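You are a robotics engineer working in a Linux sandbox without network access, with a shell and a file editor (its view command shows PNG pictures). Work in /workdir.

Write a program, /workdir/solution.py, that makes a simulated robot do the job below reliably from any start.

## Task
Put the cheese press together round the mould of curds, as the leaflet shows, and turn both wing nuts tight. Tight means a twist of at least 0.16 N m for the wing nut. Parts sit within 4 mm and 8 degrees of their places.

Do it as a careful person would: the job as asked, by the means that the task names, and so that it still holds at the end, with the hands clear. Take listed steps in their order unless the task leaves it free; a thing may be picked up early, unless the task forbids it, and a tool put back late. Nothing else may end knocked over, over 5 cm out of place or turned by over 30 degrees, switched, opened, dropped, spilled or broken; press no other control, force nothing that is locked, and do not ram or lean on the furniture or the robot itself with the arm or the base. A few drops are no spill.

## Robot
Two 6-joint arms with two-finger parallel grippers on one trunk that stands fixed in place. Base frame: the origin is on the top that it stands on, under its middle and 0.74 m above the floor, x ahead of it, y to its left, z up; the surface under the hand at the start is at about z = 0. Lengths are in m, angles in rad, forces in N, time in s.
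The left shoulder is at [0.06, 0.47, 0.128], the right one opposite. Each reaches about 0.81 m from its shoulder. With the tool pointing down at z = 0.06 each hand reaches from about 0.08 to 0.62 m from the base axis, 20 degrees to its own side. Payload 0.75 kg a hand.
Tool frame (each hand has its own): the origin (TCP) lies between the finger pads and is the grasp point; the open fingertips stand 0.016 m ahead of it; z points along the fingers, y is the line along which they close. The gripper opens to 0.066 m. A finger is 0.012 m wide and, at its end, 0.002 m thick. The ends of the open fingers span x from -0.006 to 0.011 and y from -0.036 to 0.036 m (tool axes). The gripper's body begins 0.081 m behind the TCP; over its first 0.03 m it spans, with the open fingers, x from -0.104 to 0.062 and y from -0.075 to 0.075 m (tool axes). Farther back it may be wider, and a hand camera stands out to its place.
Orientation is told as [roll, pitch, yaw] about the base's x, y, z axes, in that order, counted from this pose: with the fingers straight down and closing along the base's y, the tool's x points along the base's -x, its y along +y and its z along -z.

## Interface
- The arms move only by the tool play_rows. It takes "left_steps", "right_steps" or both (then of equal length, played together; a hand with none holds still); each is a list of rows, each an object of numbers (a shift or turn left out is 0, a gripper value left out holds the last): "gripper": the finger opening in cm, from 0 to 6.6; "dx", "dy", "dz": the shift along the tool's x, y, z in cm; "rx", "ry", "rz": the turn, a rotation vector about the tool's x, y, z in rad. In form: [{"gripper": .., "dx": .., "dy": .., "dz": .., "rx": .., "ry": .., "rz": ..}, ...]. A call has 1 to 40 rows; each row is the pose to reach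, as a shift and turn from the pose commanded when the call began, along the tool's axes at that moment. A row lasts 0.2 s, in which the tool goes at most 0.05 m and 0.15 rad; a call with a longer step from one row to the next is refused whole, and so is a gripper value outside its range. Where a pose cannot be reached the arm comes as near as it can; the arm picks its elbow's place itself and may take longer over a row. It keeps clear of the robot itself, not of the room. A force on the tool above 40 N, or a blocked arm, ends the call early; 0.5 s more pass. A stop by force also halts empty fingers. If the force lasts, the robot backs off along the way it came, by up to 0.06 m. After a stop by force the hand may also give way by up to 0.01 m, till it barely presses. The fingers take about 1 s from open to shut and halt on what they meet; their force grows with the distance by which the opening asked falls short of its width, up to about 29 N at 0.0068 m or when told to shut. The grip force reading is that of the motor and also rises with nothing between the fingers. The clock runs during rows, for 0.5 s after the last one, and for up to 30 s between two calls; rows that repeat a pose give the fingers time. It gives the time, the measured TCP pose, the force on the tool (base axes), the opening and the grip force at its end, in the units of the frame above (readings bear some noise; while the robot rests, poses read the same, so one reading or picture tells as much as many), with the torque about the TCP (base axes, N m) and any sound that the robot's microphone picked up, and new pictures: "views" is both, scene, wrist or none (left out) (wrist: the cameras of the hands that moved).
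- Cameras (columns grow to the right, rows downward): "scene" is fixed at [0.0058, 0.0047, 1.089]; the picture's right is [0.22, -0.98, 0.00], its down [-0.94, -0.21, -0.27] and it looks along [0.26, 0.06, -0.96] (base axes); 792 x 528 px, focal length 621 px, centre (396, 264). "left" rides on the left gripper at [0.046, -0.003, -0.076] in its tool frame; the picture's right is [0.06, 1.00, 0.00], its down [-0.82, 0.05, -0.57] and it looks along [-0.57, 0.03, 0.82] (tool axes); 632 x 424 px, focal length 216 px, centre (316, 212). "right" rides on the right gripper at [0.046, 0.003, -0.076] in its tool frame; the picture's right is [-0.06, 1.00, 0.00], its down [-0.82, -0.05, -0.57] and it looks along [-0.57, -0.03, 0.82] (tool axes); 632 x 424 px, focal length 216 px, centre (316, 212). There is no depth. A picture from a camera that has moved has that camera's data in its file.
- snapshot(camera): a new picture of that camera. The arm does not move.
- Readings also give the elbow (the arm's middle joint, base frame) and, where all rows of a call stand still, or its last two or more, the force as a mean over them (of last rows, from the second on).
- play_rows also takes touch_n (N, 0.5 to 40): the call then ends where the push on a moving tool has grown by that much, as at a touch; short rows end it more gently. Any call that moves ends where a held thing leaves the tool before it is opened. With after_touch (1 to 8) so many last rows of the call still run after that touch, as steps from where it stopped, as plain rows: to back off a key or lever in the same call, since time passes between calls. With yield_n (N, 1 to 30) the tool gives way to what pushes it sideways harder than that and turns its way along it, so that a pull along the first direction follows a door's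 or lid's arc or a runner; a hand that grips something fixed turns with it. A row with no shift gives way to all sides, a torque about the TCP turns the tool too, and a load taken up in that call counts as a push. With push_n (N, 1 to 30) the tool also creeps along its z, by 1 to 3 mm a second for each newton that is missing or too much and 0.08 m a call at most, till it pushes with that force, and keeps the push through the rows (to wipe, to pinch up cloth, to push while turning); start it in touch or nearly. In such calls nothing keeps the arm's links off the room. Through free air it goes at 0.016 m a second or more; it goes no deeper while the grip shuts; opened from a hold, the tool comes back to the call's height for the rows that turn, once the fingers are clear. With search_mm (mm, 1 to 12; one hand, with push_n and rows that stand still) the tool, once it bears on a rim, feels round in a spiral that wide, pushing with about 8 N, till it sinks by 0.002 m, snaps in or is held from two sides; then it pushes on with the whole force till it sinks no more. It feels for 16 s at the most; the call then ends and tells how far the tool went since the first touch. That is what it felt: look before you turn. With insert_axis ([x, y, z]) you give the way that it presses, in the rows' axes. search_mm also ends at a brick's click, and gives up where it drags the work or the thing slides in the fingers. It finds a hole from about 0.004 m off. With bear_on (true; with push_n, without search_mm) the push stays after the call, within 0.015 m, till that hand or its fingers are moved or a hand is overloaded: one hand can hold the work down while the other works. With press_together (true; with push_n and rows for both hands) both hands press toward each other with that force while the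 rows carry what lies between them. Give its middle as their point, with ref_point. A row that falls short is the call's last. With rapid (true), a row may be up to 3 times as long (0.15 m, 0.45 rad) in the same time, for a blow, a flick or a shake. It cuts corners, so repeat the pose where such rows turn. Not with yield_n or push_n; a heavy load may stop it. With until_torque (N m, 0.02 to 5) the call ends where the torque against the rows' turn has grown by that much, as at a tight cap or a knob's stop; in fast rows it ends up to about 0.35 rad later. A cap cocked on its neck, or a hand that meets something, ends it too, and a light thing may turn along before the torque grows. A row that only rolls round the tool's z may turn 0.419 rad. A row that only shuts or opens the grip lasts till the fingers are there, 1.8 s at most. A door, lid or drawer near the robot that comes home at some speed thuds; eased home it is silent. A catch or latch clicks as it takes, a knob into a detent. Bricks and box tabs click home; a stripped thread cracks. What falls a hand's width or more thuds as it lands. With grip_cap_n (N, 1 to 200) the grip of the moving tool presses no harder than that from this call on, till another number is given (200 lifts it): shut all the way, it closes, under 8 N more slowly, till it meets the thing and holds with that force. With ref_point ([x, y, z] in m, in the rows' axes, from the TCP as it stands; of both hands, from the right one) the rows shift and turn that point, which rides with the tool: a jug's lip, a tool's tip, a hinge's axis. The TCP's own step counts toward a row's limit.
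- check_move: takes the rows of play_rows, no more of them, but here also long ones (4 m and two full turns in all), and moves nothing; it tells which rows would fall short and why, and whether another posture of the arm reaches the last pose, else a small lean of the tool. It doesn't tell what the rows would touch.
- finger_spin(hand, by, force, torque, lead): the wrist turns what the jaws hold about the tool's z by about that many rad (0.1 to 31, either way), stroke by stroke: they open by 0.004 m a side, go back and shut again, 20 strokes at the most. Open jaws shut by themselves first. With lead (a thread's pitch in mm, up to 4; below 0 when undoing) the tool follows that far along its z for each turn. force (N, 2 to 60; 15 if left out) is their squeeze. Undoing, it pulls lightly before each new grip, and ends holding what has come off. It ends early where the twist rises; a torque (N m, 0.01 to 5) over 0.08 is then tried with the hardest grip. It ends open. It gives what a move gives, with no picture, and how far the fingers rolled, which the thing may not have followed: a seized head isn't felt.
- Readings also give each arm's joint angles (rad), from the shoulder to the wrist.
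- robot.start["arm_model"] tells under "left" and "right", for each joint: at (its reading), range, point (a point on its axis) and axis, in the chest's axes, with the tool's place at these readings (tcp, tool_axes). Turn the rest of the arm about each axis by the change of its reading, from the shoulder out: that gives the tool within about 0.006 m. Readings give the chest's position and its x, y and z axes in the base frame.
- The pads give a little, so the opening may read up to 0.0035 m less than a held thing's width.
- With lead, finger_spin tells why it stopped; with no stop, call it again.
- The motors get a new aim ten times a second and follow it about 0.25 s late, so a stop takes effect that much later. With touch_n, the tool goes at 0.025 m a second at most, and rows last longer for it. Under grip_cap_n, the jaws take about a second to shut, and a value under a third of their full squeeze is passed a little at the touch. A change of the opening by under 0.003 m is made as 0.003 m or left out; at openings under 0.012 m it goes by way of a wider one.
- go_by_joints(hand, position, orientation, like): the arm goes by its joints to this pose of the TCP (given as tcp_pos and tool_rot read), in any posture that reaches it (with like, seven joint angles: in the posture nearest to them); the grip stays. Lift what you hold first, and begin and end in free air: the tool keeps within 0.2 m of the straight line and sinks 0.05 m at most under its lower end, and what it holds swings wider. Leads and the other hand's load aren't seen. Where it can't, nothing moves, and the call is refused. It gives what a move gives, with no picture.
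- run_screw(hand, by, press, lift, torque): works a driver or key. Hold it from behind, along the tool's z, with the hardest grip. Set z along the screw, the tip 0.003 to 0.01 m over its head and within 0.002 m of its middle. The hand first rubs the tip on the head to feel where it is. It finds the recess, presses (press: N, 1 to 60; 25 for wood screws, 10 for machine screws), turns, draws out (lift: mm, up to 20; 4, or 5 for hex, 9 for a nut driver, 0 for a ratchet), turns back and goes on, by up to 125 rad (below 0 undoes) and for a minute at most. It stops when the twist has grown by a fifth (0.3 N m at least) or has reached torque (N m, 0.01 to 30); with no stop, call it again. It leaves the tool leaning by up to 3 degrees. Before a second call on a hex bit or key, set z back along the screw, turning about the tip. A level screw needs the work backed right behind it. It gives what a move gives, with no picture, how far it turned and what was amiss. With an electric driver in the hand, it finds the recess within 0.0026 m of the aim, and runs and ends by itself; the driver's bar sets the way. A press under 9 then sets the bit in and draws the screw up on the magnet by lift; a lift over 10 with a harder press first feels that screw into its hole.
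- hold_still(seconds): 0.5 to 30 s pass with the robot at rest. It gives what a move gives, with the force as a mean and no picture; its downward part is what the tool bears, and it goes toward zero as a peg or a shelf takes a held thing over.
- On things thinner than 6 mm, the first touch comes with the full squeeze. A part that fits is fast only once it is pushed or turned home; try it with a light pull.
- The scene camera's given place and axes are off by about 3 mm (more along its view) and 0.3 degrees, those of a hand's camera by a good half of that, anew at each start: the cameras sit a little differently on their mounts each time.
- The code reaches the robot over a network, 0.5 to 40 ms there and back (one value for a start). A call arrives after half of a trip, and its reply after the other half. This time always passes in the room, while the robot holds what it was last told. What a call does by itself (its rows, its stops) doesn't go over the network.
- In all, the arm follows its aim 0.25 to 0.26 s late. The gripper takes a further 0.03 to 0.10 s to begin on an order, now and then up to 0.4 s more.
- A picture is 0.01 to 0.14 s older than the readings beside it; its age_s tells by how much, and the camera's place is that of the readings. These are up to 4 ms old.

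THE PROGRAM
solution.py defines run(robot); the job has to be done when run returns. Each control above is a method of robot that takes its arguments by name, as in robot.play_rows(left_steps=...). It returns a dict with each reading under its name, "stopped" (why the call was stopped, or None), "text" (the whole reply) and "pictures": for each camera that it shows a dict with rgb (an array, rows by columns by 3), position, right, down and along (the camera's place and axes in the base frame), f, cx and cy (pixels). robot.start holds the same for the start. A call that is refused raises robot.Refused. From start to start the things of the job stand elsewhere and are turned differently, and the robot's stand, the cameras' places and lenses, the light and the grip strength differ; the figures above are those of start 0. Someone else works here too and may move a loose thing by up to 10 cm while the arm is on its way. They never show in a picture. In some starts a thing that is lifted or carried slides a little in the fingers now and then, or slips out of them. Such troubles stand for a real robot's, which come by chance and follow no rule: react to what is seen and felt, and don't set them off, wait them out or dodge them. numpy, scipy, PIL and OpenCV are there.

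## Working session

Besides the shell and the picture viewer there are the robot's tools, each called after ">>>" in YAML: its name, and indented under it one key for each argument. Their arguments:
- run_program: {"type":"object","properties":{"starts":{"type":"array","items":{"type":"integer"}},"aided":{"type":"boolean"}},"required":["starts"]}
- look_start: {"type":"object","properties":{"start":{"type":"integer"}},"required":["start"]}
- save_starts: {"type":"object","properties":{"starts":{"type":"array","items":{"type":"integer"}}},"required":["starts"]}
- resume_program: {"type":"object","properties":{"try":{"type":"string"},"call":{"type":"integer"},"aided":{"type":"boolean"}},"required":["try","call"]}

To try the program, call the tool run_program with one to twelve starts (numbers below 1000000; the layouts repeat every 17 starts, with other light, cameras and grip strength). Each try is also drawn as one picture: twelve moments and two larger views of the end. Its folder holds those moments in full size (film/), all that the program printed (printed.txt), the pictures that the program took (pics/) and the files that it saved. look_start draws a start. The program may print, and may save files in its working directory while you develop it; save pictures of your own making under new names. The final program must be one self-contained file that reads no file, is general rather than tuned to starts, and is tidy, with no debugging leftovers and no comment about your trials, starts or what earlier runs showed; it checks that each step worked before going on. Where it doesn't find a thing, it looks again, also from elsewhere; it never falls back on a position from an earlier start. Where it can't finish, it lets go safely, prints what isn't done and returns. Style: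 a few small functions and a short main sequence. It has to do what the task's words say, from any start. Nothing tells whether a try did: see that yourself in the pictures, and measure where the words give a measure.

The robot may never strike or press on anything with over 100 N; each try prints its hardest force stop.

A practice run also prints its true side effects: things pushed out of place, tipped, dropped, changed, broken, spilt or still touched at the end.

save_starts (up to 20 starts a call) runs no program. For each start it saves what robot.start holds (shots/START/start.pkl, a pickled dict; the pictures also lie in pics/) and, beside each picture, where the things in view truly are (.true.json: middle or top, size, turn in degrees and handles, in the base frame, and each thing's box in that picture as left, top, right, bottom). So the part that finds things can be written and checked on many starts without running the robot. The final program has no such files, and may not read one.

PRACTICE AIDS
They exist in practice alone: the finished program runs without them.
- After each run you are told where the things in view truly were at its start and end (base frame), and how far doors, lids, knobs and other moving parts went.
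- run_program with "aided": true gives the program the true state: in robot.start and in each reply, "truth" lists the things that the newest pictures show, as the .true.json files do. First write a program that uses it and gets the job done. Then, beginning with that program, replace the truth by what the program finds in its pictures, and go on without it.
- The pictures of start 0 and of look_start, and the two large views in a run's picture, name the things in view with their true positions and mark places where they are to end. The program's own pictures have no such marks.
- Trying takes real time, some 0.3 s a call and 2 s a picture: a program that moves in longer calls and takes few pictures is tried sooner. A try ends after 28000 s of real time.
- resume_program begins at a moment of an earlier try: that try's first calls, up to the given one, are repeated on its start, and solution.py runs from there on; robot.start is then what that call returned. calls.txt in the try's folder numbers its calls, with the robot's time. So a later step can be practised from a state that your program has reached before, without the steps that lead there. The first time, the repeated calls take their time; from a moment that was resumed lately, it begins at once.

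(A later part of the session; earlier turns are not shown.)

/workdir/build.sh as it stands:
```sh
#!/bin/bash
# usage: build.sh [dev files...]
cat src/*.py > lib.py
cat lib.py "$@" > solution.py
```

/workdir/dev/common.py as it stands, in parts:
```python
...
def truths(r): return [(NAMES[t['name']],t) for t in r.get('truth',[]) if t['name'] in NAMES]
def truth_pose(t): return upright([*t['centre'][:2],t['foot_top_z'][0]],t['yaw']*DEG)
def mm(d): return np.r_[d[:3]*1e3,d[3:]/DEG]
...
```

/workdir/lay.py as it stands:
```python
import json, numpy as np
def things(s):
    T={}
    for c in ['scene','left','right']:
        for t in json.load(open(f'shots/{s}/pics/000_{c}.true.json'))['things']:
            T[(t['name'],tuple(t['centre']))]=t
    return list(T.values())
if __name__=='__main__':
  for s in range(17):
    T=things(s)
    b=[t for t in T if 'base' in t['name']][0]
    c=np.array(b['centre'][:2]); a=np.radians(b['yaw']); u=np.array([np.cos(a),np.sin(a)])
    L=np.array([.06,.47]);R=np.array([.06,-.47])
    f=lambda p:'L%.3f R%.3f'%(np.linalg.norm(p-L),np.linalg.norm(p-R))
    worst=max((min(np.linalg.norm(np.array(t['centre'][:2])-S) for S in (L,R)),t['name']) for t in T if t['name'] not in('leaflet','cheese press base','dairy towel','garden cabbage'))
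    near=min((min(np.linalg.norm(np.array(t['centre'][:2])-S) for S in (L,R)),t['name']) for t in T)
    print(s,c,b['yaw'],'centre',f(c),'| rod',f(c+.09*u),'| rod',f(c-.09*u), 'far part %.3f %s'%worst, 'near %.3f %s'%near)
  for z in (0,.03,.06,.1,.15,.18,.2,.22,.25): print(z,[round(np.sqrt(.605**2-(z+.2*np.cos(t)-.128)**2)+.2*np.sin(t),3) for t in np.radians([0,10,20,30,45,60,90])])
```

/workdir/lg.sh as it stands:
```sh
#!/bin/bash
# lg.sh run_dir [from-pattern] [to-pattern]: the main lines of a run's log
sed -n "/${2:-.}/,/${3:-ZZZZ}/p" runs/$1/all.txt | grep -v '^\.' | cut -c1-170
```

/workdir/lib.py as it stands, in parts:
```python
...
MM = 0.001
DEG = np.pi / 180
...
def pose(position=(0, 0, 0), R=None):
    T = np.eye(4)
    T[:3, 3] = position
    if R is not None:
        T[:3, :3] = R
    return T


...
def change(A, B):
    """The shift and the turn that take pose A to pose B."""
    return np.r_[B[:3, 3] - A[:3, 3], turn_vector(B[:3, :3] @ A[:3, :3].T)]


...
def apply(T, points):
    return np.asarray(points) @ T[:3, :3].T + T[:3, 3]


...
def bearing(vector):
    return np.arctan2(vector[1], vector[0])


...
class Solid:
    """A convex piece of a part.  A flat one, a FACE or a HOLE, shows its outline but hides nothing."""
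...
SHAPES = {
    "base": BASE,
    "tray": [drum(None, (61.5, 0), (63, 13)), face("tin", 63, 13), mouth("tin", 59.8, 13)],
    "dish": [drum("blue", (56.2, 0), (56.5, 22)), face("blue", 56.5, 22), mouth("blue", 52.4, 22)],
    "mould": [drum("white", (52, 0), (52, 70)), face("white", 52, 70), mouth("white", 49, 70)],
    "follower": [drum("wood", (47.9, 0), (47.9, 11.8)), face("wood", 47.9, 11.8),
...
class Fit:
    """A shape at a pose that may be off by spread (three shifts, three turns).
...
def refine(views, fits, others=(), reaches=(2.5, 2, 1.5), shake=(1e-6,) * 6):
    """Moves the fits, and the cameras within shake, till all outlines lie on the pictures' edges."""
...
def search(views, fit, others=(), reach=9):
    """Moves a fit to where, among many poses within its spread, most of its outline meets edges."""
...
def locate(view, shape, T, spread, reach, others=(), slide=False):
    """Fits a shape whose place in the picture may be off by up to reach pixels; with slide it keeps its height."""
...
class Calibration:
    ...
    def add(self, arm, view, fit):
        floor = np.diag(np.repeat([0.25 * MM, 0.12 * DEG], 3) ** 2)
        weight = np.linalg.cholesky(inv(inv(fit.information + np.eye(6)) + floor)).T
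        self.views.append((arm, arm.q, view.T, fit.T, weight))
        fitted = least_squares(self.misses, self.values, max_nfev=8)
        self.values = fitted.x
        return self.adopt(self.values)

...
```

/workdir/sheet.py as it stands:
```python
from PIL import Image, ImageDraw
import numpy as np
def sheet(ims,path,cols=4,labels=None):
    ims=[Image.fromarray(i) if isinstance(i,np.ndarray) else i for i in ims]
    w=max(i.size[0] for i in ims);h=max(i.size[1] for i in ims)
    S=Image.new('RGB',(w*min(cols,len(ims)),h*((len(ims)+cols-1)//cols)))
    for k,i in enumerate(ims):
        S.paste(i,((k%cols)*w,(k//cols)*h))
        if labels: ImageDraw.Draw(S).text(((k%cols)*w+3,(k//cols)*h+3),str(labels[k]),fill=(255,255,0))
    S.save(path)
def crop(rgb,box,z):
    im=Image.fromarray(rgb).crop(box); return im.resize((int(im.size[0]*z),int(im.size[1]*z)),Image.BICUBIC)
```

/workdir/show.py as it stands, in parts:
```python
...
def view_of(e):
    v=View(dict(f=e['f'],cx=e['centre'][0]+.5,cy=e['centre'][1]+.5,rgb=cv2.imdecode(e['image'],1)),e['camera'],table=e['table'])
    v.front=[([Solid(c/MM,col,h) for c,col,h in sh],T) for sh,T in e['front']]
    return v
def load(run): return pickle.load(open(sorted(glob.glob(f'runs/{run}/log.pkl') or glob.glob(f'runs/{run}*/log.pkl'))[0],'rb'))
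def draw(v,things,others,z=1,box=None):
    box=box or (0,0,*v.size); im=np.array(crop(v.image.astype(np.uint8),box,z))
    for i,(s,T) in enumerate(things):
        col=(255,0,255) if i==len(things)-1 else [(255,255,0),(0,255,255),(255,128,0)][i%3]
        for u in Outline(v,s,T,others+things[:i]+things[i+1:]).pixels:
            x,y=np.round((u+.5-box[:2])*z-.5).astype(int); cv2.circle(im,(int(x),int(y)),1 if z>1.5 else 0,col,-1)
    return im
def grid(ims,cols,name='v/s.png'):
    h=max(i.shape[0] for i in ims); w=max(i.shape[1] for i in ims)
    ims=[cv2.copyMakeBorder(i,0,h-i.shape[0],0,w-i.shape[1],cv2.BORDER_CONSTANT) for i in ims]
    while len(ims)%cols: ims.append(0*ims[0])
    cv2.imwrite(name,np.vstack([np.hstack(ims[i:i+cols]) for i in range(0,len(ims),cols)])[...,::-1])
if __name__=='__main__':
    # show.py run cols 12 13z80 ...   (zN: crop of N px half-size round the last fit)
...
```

```bash
cd /workdir && cat dbg.py | head -30 && cat > an50.py <<'E'
from show import *
from multiprocessing import Pool
np.set_printoptions(precision=1,suppress=True,linewidth=200)
def mm(d): return np.r_[d[:3]*1e3,d[3:]/DEG]
def job(run):
    L=load(run); out=[]
    for i,e in enumerate(L):
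        if e['tag'] not in('in hand','nut'): continue
        k,G,T=e['fits'][0]; B=e['others'][0][1]
        if T[2,3]<.06 or norm(T[:2,3]-B[:2,3])>.1: continue
        on=[(q,P) for q,P in e['others'] if q=='base' or (norm(P[:2,3]-B[:2,3])<.1 and P[2,3]>.02)]
        spot=apply(inv(B),G[:3,3]); spot[2]=min(spot[2]-(.035 if e['tag']!='nut' else 0),.2); piv=pose(spot)
        sh=[Solid(apply(inv(B@piv)@P,s.corners)/MM,s.colour,s.flat) for q,P in on for s in SHAPES[q]]
        v=view_of(e['views'][0]); r=[]
        for sp in ([3*MM,3*MM,2*MM,.5*DEG,.5*DEG,2*DEG],):
            t0=time.time(); f=locate(v,sh,B@piv,np.array(sp),0,[(SHAPES[k],G)])
            r.append('%s %.2f/%.2f/%d %.1fs'%(mm(change(B@piv,f.T)),f.support,f.weakest,f.count,time.time()-t0))
        nx=L[i+1] if i+1<len(L) else None; s=''
        if nx and nx['tag']=='measure':
            k2,G2,T2=nx['fits'][-1]; s='| measured base shift %s'%(-mm(change(G2,T2))[:3]+mm(change(B,nx['fits'][0][1]))[:3])
        out.append('%d %s %s %s %s'%(i,e['tag'],k,' '.join(r),s))
    return '\n'.join(out)
import time
if __name__=='__main__':
    for r in Pool(2).map(job,sys.argv[1:]): print(r,'\n')
E
./build.sh && python an50.py 033_start16 033_start13
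```

```text
from lib import *
from sheet import *
import pickle, glob
np.set_printoptions(precision=2,suppress=True,linewidth=200)
def overlay(view,items,z=3,box=None,pad=12,others=()):
    rgb=view.image.astype(np.uint8)
    P=[Outline(view,s,T,others).pixels for s,T in items]
    if box is None:
        A=np.vstack(P+[np.zeros((0,2))]); 
        if len(A)==0: A=np.array([[200,50],[430,250]])
        lo=np.maximum(A.min(0)-pad,0).astype(int);hi=np.minimum(A.max(0)+pad,view.size).astype(int);box=(*lo,*hi)
    if z>20: z=z/max(box[2]-box[0],box[3]-box[1])
    im=np.array(crop(rgb,box,z))
    for p,col in zip(P,[(255,0,255),(255,255,0),(0,255,255),(255,128,0)]*9):
        for u in p:
            x,y=np.round((u+.5-box[:2])*z-.5).astype(int); cv2.circle(im,(int(x),int(y)),1,col,-1)
    return im
class Fake:
    def __init__(s,start): s.start=start
def shot(s): return pickle.load(open(f'shots/{s}/start.pkl','rb'))
def hull_dist(view,solid,T,px):
    P,d=view.project(apply(T,solid.corners))
    if d.min()<.012: return np.full(len(px),99.)
    H=P[cv2.convexHull(P.astype(np.float32),returnPoints=False).ravel()]; S=np.roll(H,-1,0)-H; N=S[:,::-1]*[1,-1]/(norm(S,axis=1)[:,None]+1e-12)
    N=N[norm(S,axis=1)>1e-3];H=H[norm(S,axis=1)>1e-3]
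    return (px@N.T-(H*N).sum(1)).max(1)
def fit_shape(make,g,free,cases,rounds=5,reaches=(6,4,2.5,2),sig=3.,verbose=True):
    """cases: (view,T0,spread,others)"""
    g=dict(g); Ts=[c[1] for c in cases]
    for it in range(rounds):
5 in hand tray [-0.8 -0.5 -0.8  0.1 -0.8  0. ] 0.96/0.73/62 0.1s | measured base shift [-0.3  1.1  1.5]
12 in hand dish [-0.5  0.6  0.4  1.   0.7 -0.3] 0.94/0.91/231 0.2s | measured base shift [0.1 1.4 0.6]
20 in hand mould [ 0.4  0.7 -0.6 -0.2 -0.1 -0.2] 0.84/0.78/282 0.2s | measured base shift [ 1.1 -0.5 -1.3]
27 in hand follower [ 0.5  0.2 -0.9 -0.2  0.   0. ] 0.90/0.88/431 0.4s | measured base shift [ 0.3 -0.4 -1.2]
34 in hand block [-0.1  0.1 -0.  -0.2 -0.3 -0.3] 0.82/0.77/686 0.4s | measured base shift [ 1.1  0.7 -3.2]
41 in hand bar [ 0.3 -0.6 -1.2 -0.  -0.1  0. ] 0.86/0.65/33 0.1s | measured base shift [0.3 1.9 0.3]
48 in hand gauge [-0.3  1.3  3.2  0.2  0.  -0.1] 0.76/0.72/549 0.3s | measured base shift [ 0.8 -0.6 -0.7]
56 in hand spring [-0.6  1.   3.1 -0.  -0.3 -0.1] 0.81/0.79/748 0.4s | measured base shift [ 0.4  1.6 -0.2]
63 in hand spring [-2.   0.2  0.   0.2 -0.6 -0.3] 0.78/0.71/852 0.5s | measured base shift [ 0.8  1.2 -0.9]
70 in hand collar [-0.4  0.4  2.1  0.1  0.  -0.2] 0.79/0.71/751 0.3s | measured base shift [ 1.5  0.8 -0.1]
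78 in hand collar [-0.7 -0.3  0.9 -0.  -0.2  0.1] 0.78/0.70/702 0.4s | measured base shift [ 0.6  2.8 -1.4]
92 in hand nut [ 1.4  4.1  1.6 -0.  -0.  -0.5] 0.78/0.60/239 0.5s | measured base shift [ 0.9 -1.   1.6]
112 in hand nut [ 1.4 -0.4  1.   0.3 -0.  -0.6] 0.73/0.68/797 0.4s | measured base shift [1.3 0.1 0.3]
115 nut nut [-3.1 -2.7  3.6  0.6 -0.4 -0.3] 0.66/0.64/883 0.5s 
116 nut nut [-2.9 -2.   2.   0.3 -0.3 -0.5] 0.64/0.62/1137 0.9s 
117 nut nut [-3.3 -2.4  3.9  0.6 -0.8 -0.6] 0.61/0.56/900 0.5s 
118 nut nut [-2.9 -2.9  4.   0.6 -0.6 -0.6] 0.62/0.59/916 0.5s 
119 nut nut [-3.7 -0.2  3.4 -0.2 -0.9 -0.5] 0.60/0.52/909 0.5s 
120 nut nut [-3.1 -0.4  2.6 -0.2 -0.6 -0.5] 0.64/0.57/930 0.5s 
121 nut nut [-3.3 -2.8  3.7  0.6 -0.7 -0.4] 0.63/0.58/944 0.5s 
122 nut nut [-0.8 -0.7  0.7  0.3  1.5  0.7] 0.66/0.60/928 0.6s 
123 nut nut [ 1.5  2.9  2.2 -0.4 -0.7 -1.9] 0.61/0.54/970 0.6s 
124 nut nut [ 1.8  0.8  2.3  0.2 -0.5 -1.8] 0.63/0.59/1183 0.4s 
125 nut nut [ 1.9  1.3  2.2  0.4 -0.5 -1.9] 0.66/0.64/1137 0.4s 
126 nut nut [ 1.5  2.6  3.3 -0.4 -0.8 -2. ] 0.58/0.55/1070 0.4s 
127 nut nut [ 1.4  2.4  3.7 -0.5 -1.  -2.2] 0.64/0.59/1032 0.4s 
128 nut nut [ 1.4  3.1  3.7 -0.6 -1.  -1.9] 0.62/0.60/1035 0.4s 
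129 nut nut [-3.   3.8  2.7 -0.2 -0.6 -0.3] 0.57/0.53/1081 0.4s 
130 nut nut [ 2.1  3.8  3.2 -0.  -0.7 -1.9] 0.63/0.60/1058 0.4s 
131 nut nut [ 2.9  4.2  1.7 -0.1 -0.4 -2.1] 0.60/0.56/1075 0.6s 
132 nut nut [ 2.5  2.8  2.   0.5 -0.6 -2.3] 0.67/0.63/878 0.3s 
133 nut nut [ 2.3  3.   2.2  0.2 -1.6 -1.5] 0.52/0.47/772 0.3s 
134 nut nut [-3.7  2.7  0.7  0.1 -0.7 -3.7] 0.68/0.65/833 0.3s 
135 nut nut [-1.1  3.8 -2.5  0.2  0.2 -3.9] 0.56/0.53/771 0.3s  

4 in hand tray [ 0.   0.8 -0.2  0.2  0.3  0.1] 0.88/0.52/61 0.1s | measured base shift [0.5 1.  3.6]
11 in hand dish [-0.2  0.3 -0.2  0.3  0.6 -0.1] 0.92/0.86/234 0.2s | measured base shift [ 0.3 -1.  -1.3]
18 in hand mould [ 0.1 -0.   0.8  0.8 -0.2 -0.2] 0.85/0.80/340 0.4s | measured base shift [ 0.4 -0.3  0.9]
25 in hand follower [-0.2  0.  -0.2 -0.2 -0.1 -0.3] 0.88/0.85/419 0.3s | measured base shift [ 0.2  0.5 -0.1]
35 in hand block [-0.4 -0.8  1.2  0.3 -0.3 -0.1] 0.76/0.71/750 0.3s | measured base shift [-0.1 -0.8 -1.8]
42 in hand bar [-0.9 -0.1 -1.2 -0.1 -0.1 -0.3] 0.92/0.88/38 0.1s | measured base shift [ 0.4 -0.1 -1.4]
49 in hand gauge [-0.1  0.8  1.7  0.   0.1 -0.1] 0.75/0.66/821 0.6s | measured base shift [-0.2 -0.7 -1.8]
57 in hand spring [-0.  -0.5  0.9  0.  -0.  -0.1] 0.88/0.84/780 0.5s | measured base shift [ 1.   2.7 -0.8]
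64 in hand spring [ 0.1 -1.  -1.   0.2  0.1  0. ] 0.80/0.79/715 0.4s | measured base shift [ 0.8 -0.3  0.5]
72 in hand collar [-0.2  0.4  0.9  0.1 -0.1 -0.3] 0.82/0.76/585 0.4s | measured base shift [ 1.1 -1.1 -1.4]
80 in hand collar [-0.7 -0.2  0.6  0.1 -0.2 -0.1] 0.85/0.79/808 0.4s | measured base shift [ 0.8  0.8 -1.7]
88 in hand nut [ 0.2 -0.1  1.2 -0.1  0.2  0.2] 0.84/0.77/533 0.5s | measured base shift [-1.3  1.2 -2.3]
106 in hand nut [ 3.5  0.5  1.5 -0.4 -0.  -1. ] 0.76/0.64/692 0.5s | measured base shift [ 2.2 -3.5  2. ]
112 in hand nut [-0.1  3.2  1.4 -0.  -0.2 -0.2] 0.75/0.74/806 0.5s | measured base shift [0.2 4.9 1.1]
115 in hand nut [ 1.  -0.7  1.8 -0.1 -0.1 -0.4] 0.62/0.60/871 0.4s 
116 in hand nut [ 0.9 -0.2  1.8 -0.1 -0.2 -0.3] 0.63/0.59/806 0.4s | measured base shift [ 2.   0.2 -2.2]
118 in hand nut [ 1.6  0.4 -1.3  0.2  0.3 -0.3] 0.74/0.69/832 0.4s | measured base shift [ 0.4  1.6 -1.9] 
```

```bash
cd /workdir && cat > an51.py <<'E'
from show import *
np.set_printoptions(precision=1,suppress=True,linewidth=200)
def mm(d): return np.r_[d[:3]*1e3,d[3:]/DEG]
L=load('033_start16'); ims=[]
for i in map(int,sys.argv[1:]):
    e=L[i]; k,G,T=e['fits'][0]; B=e['others'][0][1]
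    on=[(q,P) for q,P in e['others'] if q=='base' or (norm(P[:2,3]-B[:2,3])<.1 and P[2,3]>.02)]
    spot=apply(inv(B),G[:3,3]); piv=pose(spot)
    sh=[Solid(apply(inv(B@piv)@P,s.corners)/MM,s.colour,s.flat) for q,P in on for s in SHAPES[q]]
    v=view_of(e['views'][0]); sp=np.array([3*MM,3*MM,2*MM,.5*DEG,.5*DEG,2*DEG]); P=B@piv
    for n in range(3):
        f=locate(v,sh,P,sp,0,[(SHAPES[k],G)]); P=f.T
        print(i,n,mm(change(B@piv,f.T)),'%.2f/%.2f/%d'%(f.support,f.weakest,f.count))
    N=f.T@inv(B@piv)@T; N[:3,3]=f.T[:3,3]
    ims.append(draw(v,[(SHAPES[k],N),(sh,f.T)],[],1.6,(130,0,500,330)))
grid(ims,3)
E
python an51.py 115 123 129
```

```text
115 0 [-3.1 -2.7  3.6  0.6 -0.4 -0.3] 0.66/0.64/883
115 1 [-3.1 -2.7  3.6  0.6 -0.4 -0.3] 0.67/0.65/882
115 2 [-3.1 -2.7  3.5  0.6 -0.4 -0.3] 0.67/0.64/883
123 0 [ 1.5  2.9  2.2 -0.4 -0.7 -1.9] 0.61/0.54/970
123 1 [ 1.4  2.3  2.6 -0.1 -0.7 -1.9] 0.64/0.60/973
123 2 [ 1.1  0.5  3.3  0.4 -0.8 -1.8] 0.62/0.60/985
129 0 [-3.   3.8  2.7 -0.2 -0.6 -0.3] 0.57/0.53/1081
129 1 [-3.   3.8  2.7 -0.2 -0.6 -0.3] 0.57/0.53/1081
129 2 [-3.   3.8  2.8 -0.2 -0.6 -0.3] 0.56/0.52/1081
```

View /workdir/v/s.png

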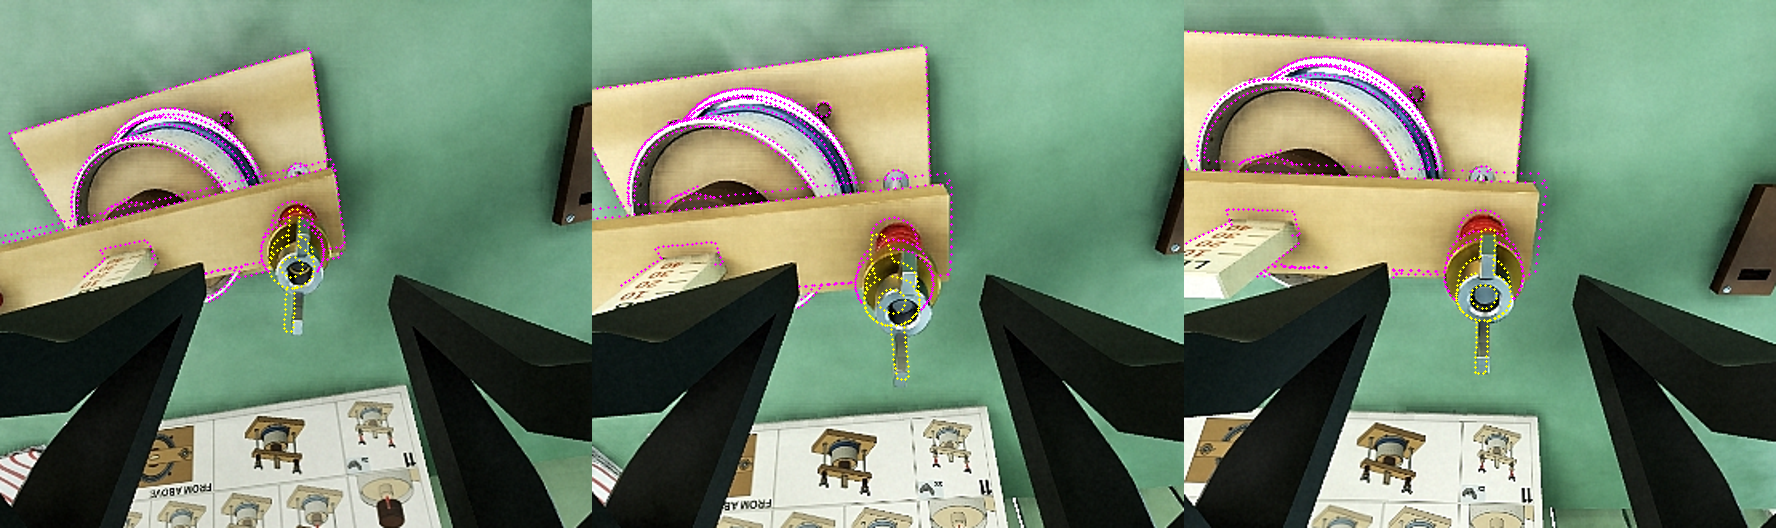

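```bash
cd /workdir && cat > an51.py <<'E'
from show import *
np.set_printoptions(precision=1,suppress=True,linewidth=200)
def mm(d): return np.r_[d[:3]*1e3,d[3:]/DEG]
L=load('033_start16'); ims=[]
e=L[114]; print(e['tag'])
seen=set()
for n,t in e['truth']:
    if (n,tuple(t['centre'])) not in seen: seen.add((n,tuple(t['centre']))); print(n,t['centre'],t['foot_top_z'],t['yaw'])
for q,P in L[115]['others']: print(q,P[:3,3]*1e3,bearing(P[:,0])/DEG)
for i in map(int,sys.argv[1:]):
    e=L[i]; k,G,T=e['fits'][0]; B=e['others'][0][1]
    on=[(q,P) for q,P in e['others'] if q=='base' or (norm(P[:2,3]-B[:2,3])<.1 and P[2,3]>.02)]
    spot=apply(inv(B),G[:3,3]); piv=pose(spot)
    v=view_of(e['views'][0]); sp=np.array([3*MM,3*MM,2*MM,.5*DEG,.5*DEG,2*DEG]); P=B@piv
    for sel in (None,('bar','gauge','spring','collar'),('base',),('mould','dish','tray')):
      sh=[Solid(apply(inv(B@piv)@P,s.corners)/MM,s.colour,s.flat) for q,P in on if sel is None or q in sel for s in SHAPES[q]]
      oth=[(SHAPES[k],G)]+[(SHAPES[q],P) for q,P in on if sel and q not in sel]
      for reach in (9,20):
        f=Fit(sh,B@piv,sp); search([v],f,oth,reach); refine([v],[f],oth)
        print(i,sel and sel[0],reach,mm(change(B@piv,f.T)),'%.2f/%.2f/%d'%(f.support,f.weakest,f.count))
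E
python an51.py 115 123 129
```

```text
measure
base [0.327, -0.003, 0.1] [0.0, 0.199] -91.0
tray [0.328, -0.003, 0.037] [0.03, 0.043] -129.0
dish [0.328, -0.003, 0.044] [0.033, 0.055] -129.0
mould [0.328, -0.002, 0.073] [0.038, 0.108] -29.0
follower [0.327, -0.002, 0.101] [0.086, 0.116] -54.0
block [0.327, -0.003, 0.115] [0.098, 0.132] 130.0
bar [0.326, -0.002, 0.142] [0.132, 0.152] 89.0
gauge [0.327, -0.002, 0.166] [0.132, 0.2] -91.0
spring [0.328, 0.085, 0.167] [0.152, 0.182] -84.0
collar [0.328, 0.085, 0.186] [0.182, 0.19] -31.0
spring [0.325, -0.09, 0.167] [0.152, 0.182] 144.0
collar [0.325, -0.091, 0.186] [0.182, 0.19] -121.0
nut [0.329, 0.085, 0.209] [0.198, 0.22] -17.0
nut [0.325, -0.091, 0.209] [0.198, 0.22] -37.0
base [330.4  -5.    0. ] 88.46165566725283
tray [331.2  -5.2  30. ] -46.623563853299444
dish [329.   -5.5  33. ] -31.463502959243886
mould [332.5  -3.5  38. ] -16.73031520999329
follower [332.1  -4.4  86. ] 28.548037414180392
block [330.6  -5.6  98. ] -31.224177876711764
bar [327.1  -3.1 132. ] -91.84447739829542
gauge [331.6  -4.8 132. ] -91.94964718934135
spring [331.6  81.7 152. ] 28.726701078420426
spring [328.9 -91.8 152. ] -31.41801797546158
collar [332.9  82.1 182. ] 28.18733182373988
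collar [327.9 -91.9 182. ] -61.779655111639855
nut [328.5 -93.  198. ] 149.6942062347328
115 None 9 [-3.1 -2.7  3.6  0.6 -0.4 -0.3] 0.66/0.64/883
115 None 20 [ 2.2 -2.9  2.3  0.7  1.4 -0.2] 0.68/0.61/871
115 bar 9 [ 2.7 -1.  -4.7 -1.7  0.2 -0.5] 0.81/0.74/300
115 bar 20 [ 2.8 -0.9 -5.1 -1.7  0.3 -0.5] 0.80/0.74/294
115 base 9 [-1.  -1.2  1.5  0.1  0.2 -0.4] 0.96/0.94/213
115 base 20 [-2.9 -0.1  1.1 -0.2 -0.4 -0.4] 0.96/0.92/215
115 mould 9 [-4.  -1.   2.9 -0.  -1.4 -1.4] 0.75/0.72/347
115 mould 20 [-4.4 -1.   3.   0.  -1.4 -1.2] 0.76/0.73/346
123 None 9 [ 1.5  2.9  2.2 -0.4 -0.7 -1.9] 0.61/0.54/970
123 None 20 [ 1.4  2.3  2.6 -0.2 -0.7 -1.9] 0.65/0.61/969
123 bar 9 [ 6.4  0.6 -0.4 -0.6 -0.2 -1.8] 0.73/0.58/338
123 bar 20 [ 6.4  0.6 -0.5 -0.6 -0.2 -1.8] 0.73/0.59/338
123 base 9 [ 1.6  3.2 -0.  -0.5 -0.7 -2. ] 0.92/0.89/217
123 base 20 [ 2.4  3.3 -0.4 -0.5 -0.4 -2. ] 0.93/0.90/207
123 mould 9 [-4.4  1.3  2.5  0.1 -1.5  0.7] 0.70/0.62/381
123 mould 20 [-4.4  1.3  2.5  0.1 -1.5  0.7] 0.70/0.62/381
129 None 9 [-3.   3.8  2.7 -0.2 -0.6 -0.3] 0.57/0.53/1081
129 None 20 [-3.   3.8  2.7 -0.2 -0.6 -0.3] 0.57/0.53/1081
129 bar 9 [ 1.6  2.2 -0.7 -0.4 -0.  -0.1] 0.66/0.50/414
129 bar 20 [ 1.6  2.4 -0.8 -0.6 -0.1 -0.2] 0.67/0.53/411
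129 base 9 [-1.1  3.9  0.4 -0.3  0.1 -0.4] 0.95/0.94/216
129 base 20 [-1.3  4.2  0.3 -0.3 -0.  -0.4] 0.94/0.93/216
129 mould 9 [-5.8  2.6  3.   0.2 -1.5 -0.1] 0.71/0.63/411
129 mould 20 [-4.7  2.7  2.8  0.1 -1.6 -0.9] 0.72/0.65/409
```

```bash
cd /workdir && cat > an51.py <<'E'
from show import *
from multiprocessing import Pool
np.set_printoptions(precision=1,suppress=True,linewidth=200)
def mm(d): return np.r_[d[:3]*1e3,d[3:]/DEG]
L=load('033_start16')
NOM=[('base',np.eye(4)),('bar',pose([0,0,.132])),('gauge',pose([0,0,.132]))]+[(k,pose([x,0,z])) for k,z in(('spring',.152),('collar',.182)) for x in(.088,-.088)]
def job(i):
    e=L[i]; k,G,T=e['fits'][0]; B=e['others'][0][1]
    stack=[(SHAPES[q],P) for q,P in e['others'] if q in('tray','dish','mould','follower','block','nut')]
    spot=np.array([.088,0,G[2,3]]); piv=pose(spot)
    v=view_of(e['views'][0]); sp=np.array([3*MM,3*MM,2*MM,.5*DEG,.5*DEG,2*DEG]); out='%d '%i
    for sel in (NOM,NOM[1:]):
      sh=[Solid(apply(inv(piv)@P,s.corners)/MM,s.colour,s.flat) for q,P in sel for s in SHAPES[q]]
      oth=[(SHAPES[k],G)]+stack
      f=locate(v,sh,B@piv,sp,25,oth); f=locate(v,sh,f.T,sp,0,oth)
      out+='%s %.2f/%.2f/%d | '%(mm(change(B@piv,f.T)),f.support,f.weakest,f.count)
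    return out+'nut %s'%mm(change(B@piv,T))[:2]
if __name__=='__main__':
    for r in Pool(2).map(job,range(115,136)): print(r)
E
python an51.py
```

```text
115 [-1.8 -0.5  1.  -0.1 -0.1 -0.4] 0.90/0.87/541 | [-1.9 -1.   2.6  0.4  0.1 -0.3] 0.88/0.85/313 | nut [-1.  -1.2]
116 [-2.1 -1.   1.   0.1 -0.1 -0.5] 0.87/0.84/672 | [-1.8 -0.9  1.   0.   0.3 -0.5] 0.87/0.79/496 | nut [-3.1 -1.1]
117 [-1.3 -0.6  1.4  0.  -0.1 -0.6] 0.91/0.89/518 | [-2.2 -0.8  3.1  0.4 -0.6 -0.5] 0.89/0.84/309 | nut [ 0.1 -0.8]
118 [-1.2 -0.6  1.5 -0.1 -0.1 -0.6] 0.90/0.87/527 | [-1.9 -1.1  3.3  0.5 -0.4 -0.5] 0.88/0.86/314 | nut [-0.4 -1. ]
119 [-1.7 -0.6  1.7 -0.1 -0.3 -0.5] 0.90/0.85/524 | [-2.5 -0.9  3.3  0.4 -0.6 -0.4] 0.90/0.86/306 | nut [ 0.1 -0.9]
120 [-1.8 -0.7  1.4 -0.1 -0.2 -0.5] 0.91/0.89/533 | [-2.2 -1.1  2.7  0.3 -0.2 -0.4] 0.89/0.85/320 | nut [-0.7 -0.9]
121 [-1.8 -0.6  1.5 -0.  -0.2 -0.5] 0.90/0.88/551 | [-1.7 -0.7  1.8  0.1  0.  -0.4] 0.86/0.83/336 | nut [-0.4 -0.7]
122 [-5.5  0.6  1.5 -0.1 -0.2  0.5] 0.89/0.86/548 | [-5.8  0.2  2.9  0.4 -0.2  0.7] 0.86/0.83/337 | nut [-3.7  0.3]
123 [ 3.2  2.1  1.3 -0.1 -0.2 -2. ] 0.89/0.86/556 | [ 3.3  2.   1.4 -0.1  0.  -1.9] 0.87/0.84/339 | nut [-2.7 -0.8]
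124 [ 3.6  2.2  0.6 -0.3 -0.2 -2.1] 0.91/0.88/719 | [ 3.7  2.2  0.6 -0.3 -0.1 -2.2] 0.88/0.84/497 | nut [-2.  -3.1]
125 [ 3.3  1.9  1.5  0.1 -0.1 -2.1] 0.90/0.88/742 | [ 3.6  2.   1.4  0.1  0.3 -2. ] 0.89/0.84/514 | nut [3.3 1.2]
126 [ 3.7  2.3  0.5 -0.2 -0.1 -2.2] 0.89/0.84/563 | [ 3.8  2.3  0.7 -0.3  0.2 -2.2] 0.89/0.82/393 | nut [1.1 0.9]
127 [ 3.8  1.9  1.  -0.2 -0.2 -2.3] 0.90/0.84/602 | [ 4.1  2.1  0.9 -0.4  0.1 -2.3] 0.88/0.77/372 | nut [0.4 1.2]
128 [ 3.7  2.3  1.1 -0.2 -0.2 -2. ] 0.89/0.82/603 | [ 3.9  2.4  1.  -0.3  0.1 -2.1] 0.86/0.78/382 | nut [0.1 1.6]
129 [-1.4  3.7  0.4 -0.2 -0.1 -0.4] 0.85/0.80/627 | [-1.4  3.6  0.7 -0.1  0.2 -0.3] 0.81/0.69/409 | nut [-0.3  3.4]
130 [ 4.3  4.3  1.  -0.3 -0.1 -2.1] 0.88/0.84/602 | [ 4.4  4.3  1.1 -0.2  0.1 -2.2] 0.83/0.70/374 | nut [0.5 0.1]
131 [ 4.2  4.8  0.2 -0.2 -0.  -2.3] 0.84/0.78/549 | [ 4.2  4.6  0.5  0.   0.1 -2.2] 0.81/0.64/414 | nut [ 1.2 -1.3]
132 [ 4.   4.2  1.2 -0.  -0.2 -2.5] 0.92/0.89/556 | [ 4.4  4.1  1.9  0.2  0.1 -2.5] 0.88/0.81/304 | nut [3.6 3.3]
133 [ 9.6  3.8  1.3  0.1 -0.  -3.8] 0.90/0.85/456 | [ 9.9  4.2 -0.1 -0.7 -0.2 -4.1] 0.80/0.64/229 | nut [4.8 3.3]
134 [ 9.9  3.7  0.5 -0.4 -0.1 -3.8] 0.85/0.78/469 | [ 9.6  4.5 -1.3 -0.3 -0.3 -3.9] 0.79/0.62/216 | nut [  -2.4 -177.7]
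135 [ 9.6  4.6 -1.4 -0.4 -0.2 -3.8] 0.84/0.81/448 | [ 9.7  4.5 -1.1 -0.3 -0.  -3.9] 0.80/0.73/333 | nut [  -6.1 -171.5]
```

```bash
cd /workdir && ./lg.sh 033_start14 | head -60; grep -h SETBACK runs/0[23]*/all.txt | sed 's/call [0-9]* log [0-9]*//' | sort | uniq -c | sort -rn | head -30; cat t2.py
```

```text
[0] scene bar [335.  37.] lean 0 score 0.17 off 39
[0] scene tray [370. 219.] lean 0 score 0.30 off 15
[0] scene block [259. 386.] lean 0 score 0.19 off 558
[0] scene spring [62. 66.] lean 0 score 0.29 off 13
[0] scene spring [  59. -159.] lean 1 score 0.21 off 13
[0] scene collar [   6. -112.] lean 0 score 0.25 off 15
[0] scene nut [21. 50.] lean 0 score 0.21 off 186
scene error [  2.44 -13.92   0.     0.     0.     0.52]
== surveyed call 52 cpu 24
[0] scene bar [158.  49.] lean 0 score 0.23 off 188
[0] scene tray [370. 208.] lean 0 score 0.32 off 5
[0] scene block [259. 374.] lean 0 score 0.28 off 546
[0] scene spring [63. 53.] lean 0 score 0.28 off 2
[0] scene spring [  63. -172.] lean 0 score 0.20 off 5
[0] scene collar [   9. -126.] lean 0 score 0.25 off 3
[0] scene nut [-54. 595.] lean 0 score 0.18 off 404
[0] near tray [373. 210.] lean 0 score 0.41 off 6
[3] near tray [371. 208.] lean 0 score 0.22 off 4
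[4] near tray [372. 208.] lean 0 score 0.31 off 5
## tray left cost 1.9 pick [19.  5. -0.] put [-34.   4.   0.] 
   believed [-0.7 -0.3 45.   0.1  1.3 14.9] true [  0.   0.  43.  59. -76.]
   peck [0. 0.] left 1.1
   believed [ 0.8  0.2 30.8 -0.2  0.  15.2] true [  0.   0.  30.  43. -76.]
== tray call 152 cpu 45
[11] near dish [201. 269.] lean 0 score 0.38 off 3
## dish left cost 2.2 pick [-22.  -0.   0.] put [-35.   0.   0.] 
   believed [ 1.1  0.  53.4  0.2  0.6 75. ] true [  1.    0.1  52.   77.  -12. ]
   peck [0. 0.] left 0.0
   believed [-0.   0.9 33.2 -0.4 -0.4 75.2] true [ -0.1   1.   33.   55.  -12. ]
== dish call 203 cpu 54
[18] scene follower [223. -29.] lean 0 score 0.12 off 386
[18] near mould [ 149. -202.] lean 0 score 0.37 off 4
## mould right cost 2.4 pick [-6. -0. 12.] put [ 4.  0. 12.] 
   believed [  0.1   0.5  65.8  -0.4   1.  -74.8] true [ -0.1   1.   63.  135.  -83. ]
   peck [0. 0.] left 3.2
   peck [1.8 0. ] left 3.3
   peck [0.9  1.56] left 3.2
   peck [-0.9   1.56] left 3.1
   peck [-1.8  0. ] left 3.4
   peck [-0.9  -1.56] left 2.8
   believed [  2.1  -1.3  39.3   0.3   0.7 -74.8] true [  2.1  -0.7  38.  108.  -83. ]
SETBACK call 305 log 25: there is no clear way for the right arm
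SETBACK call 382 log 25: no mould can be found
[25] scene mould [220.  33.] lean 0 score 0.22 off 17
SETBACK call 454 log 25: no mould can be found
[25] scene mould [220.  33.] lean 0 score 0.20 off 17
SETBACK call 525 log 25: no mould can be found
[25] scene mould [220.  34.] lean 0 score 0.19 off 17
SETBACK call 597 log 25: no mould can be found
[25] scene mould [220.  33.] lean 0 score 0.23 off 17
SETBACK call 668 log 25: no mould can be found
      5 SETBACK : no mould can be found
      4 SETBACK : row 1 steps farther than a row can; nothing moved
      2 SETBACK call 593
      2 SETBACK call 525
      2 SETBACK call 380
      2 SETBACK : the left arm was stopped in row 1 (left hand): the held thing left the tool; the commanded pose is now the measured one
      2 SETBACK : the dish is not where it was
      2 SETBACK : no nut can be found
      1 SETBACK call 457
      1 SETBACK call 446
      1 SETBACK call 379
      1 SETBACK call 1398
      1 SETBACK call 106
      1 SETBACK call 1047
      1 SETBACK : there is no clear way for the right arm
      1 SETBACK : the right arm was stopped in row 1 (right hand): the held thing left the tool; the commanded pose is now the measured one
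      1 SETBACK : the nut is not in the fingers as it should be
      1 SETBACK : the left arm was stopped in row 4 (left hand): the held thing left the tool; the commanded pose is now the measured one
      1 SETBACK : the block is not where it was
      1 SETBACK : no way is found to bring the tray to its place
      1 SETBACK : no way is found to bring the spring to its place
      1 SETBACK : no way is found to bring the nut to its place
      1 SETBACK : no spring can be found
from solution import *
import solution
from lay import things
import sys
from multiprocessing import Pool
class Fake:
    def __init__(s,start): s.start=start
def room_of(s):
    room=Room(Fake(pickle.load(open(f'shots/{s}/start.pkl','rb')))); tr=things(s)+things(s+17)
    for t in tr:
        if t['name'] in NAMES and not any(p.kind==NAMES[t['name']] and norm(p.T[:2,3]-t['centre'][:2])<.03 for p in room.parts):
            T=truth_pose(t); n=NAMES[t['name']]
            if n=='nut': T=T@RESTS['nut'][0]
            room.parts.append(Part(n,T))
            if n=='gauge': room.fixed.append((HOLDER,T))
    add_leaflet(room,dict(truth=[t for t in tr if t['name']=='leaflet'][:1]))
    room.base=[p for p in room.parts if p.kind=='base'][0]; room.base.seat=np.eye(4); room.home=room.base.T
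    for a in room.arms: a.q=a.solve(a.posed(PARKED))
    return room
def job(s):
    room=room_of(s); out=[]; t0=time.time()
    solution.find=lambda room,kind: room.loose(kind); solution.look_round=lambda r:0; solution.checkpoint=lambda *a:0
    solution.note_plan=lambda part,c,d: out.append('%s:%s%.0f/%.0f%s'%(part.kind[:3],c.arm.side[0],c.arm.stance(c.end)[5]/DEG,c.cost,'' if d else 'RELAY'))
    def pick(room,part,c): c.arm.h=part
    def insert(room,c,step): c.arm.h.seat=step.seat; room.move_base(room.base.T)
    def set_down(room,arm,T): arm.h.T=T
    solution.pick,solution.place,solution.set_down=pick,insert,set_down
    for steps in STEPS:
        try: fit_parts(room,steps)
        except Exception as e: out.append('FAIL %r'%e)
    return '%d %s | %.2f %.0fs'%(s,' '.join(out),out_of_reach(room,room.base.T),time.time()-t0)
if __name__=='__main__':
    for r in Pool(2).map(job,list(map(int,sys.argv[1:])) or range(17)): print(r)
```

```bash
cd /workdir && grep -h "near " runs/03[0-3]*/all.txt | sed 's/^\.//' | awk '{k=$3; s=$(NF-2); o=$NF; t=(o=="unseen"||o>15)?"FALSE":"true"; a[k" "t]=a[k" "t]" "s} END{for(k in a) print k":"a[k]}' | sort; python show.py 033_start16 4 95z70 96z70 97z70 98z70 99z70 100z70 101z70 108z70
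```

```text
bar true: 0.81 0.75 0.67
block true: 0.86 0.42 0.60 0.49 0.51 0.79 0.58 0.93
collar FALSE: 0.30
collar true: 0.72 0.54 0.71 0.67 0.83 0.57 0.67 0.67 0.70 0.67 0.36 0.70 0.46 0.62
dish true: 0.79 0.53 0.50 0.71 0.43 0.27 0.20 0.23 0.55 0.44 0.21 0.21 0.31 0.34 0.30 0.28 0.39 0.60 0.65 0.67 0.38 0.47
follower true: 0.67 0.48 0.64 0.68
gauge true: 0.40 0.51 0.56
mould true: 0.60 0.50 0.53 0.49 0.37 0.32 0.47
nut FALSE: 0.44 0.26 0.21 0.35 0.48 0.27 0.22 0.23 0.31 0.43 0.34 0.32 0.41 0.23 0.26 0.43 0.23 0.26 0.22 0.24 0.29 0.22 0.31 0.37 0.27 0.22 0.23 0.48
nut true: 0.53 0.48 0.77 0.78 0.68 0.91 0.47 0.42 0.46 0.34 0.37 0.53 0.64 0.35 0.86 0.26 0.44 0.69 0.47
spring FALSE: 0.39
spring true: 0.88 0.36 0.62 0.29 0.73 0.72 0.74 0.62 0.33 0.70 0.70
tray true: 0.43 0.69 0.39 0.41 0.64 0.62 0.22 0.31 0.32 0.46
```

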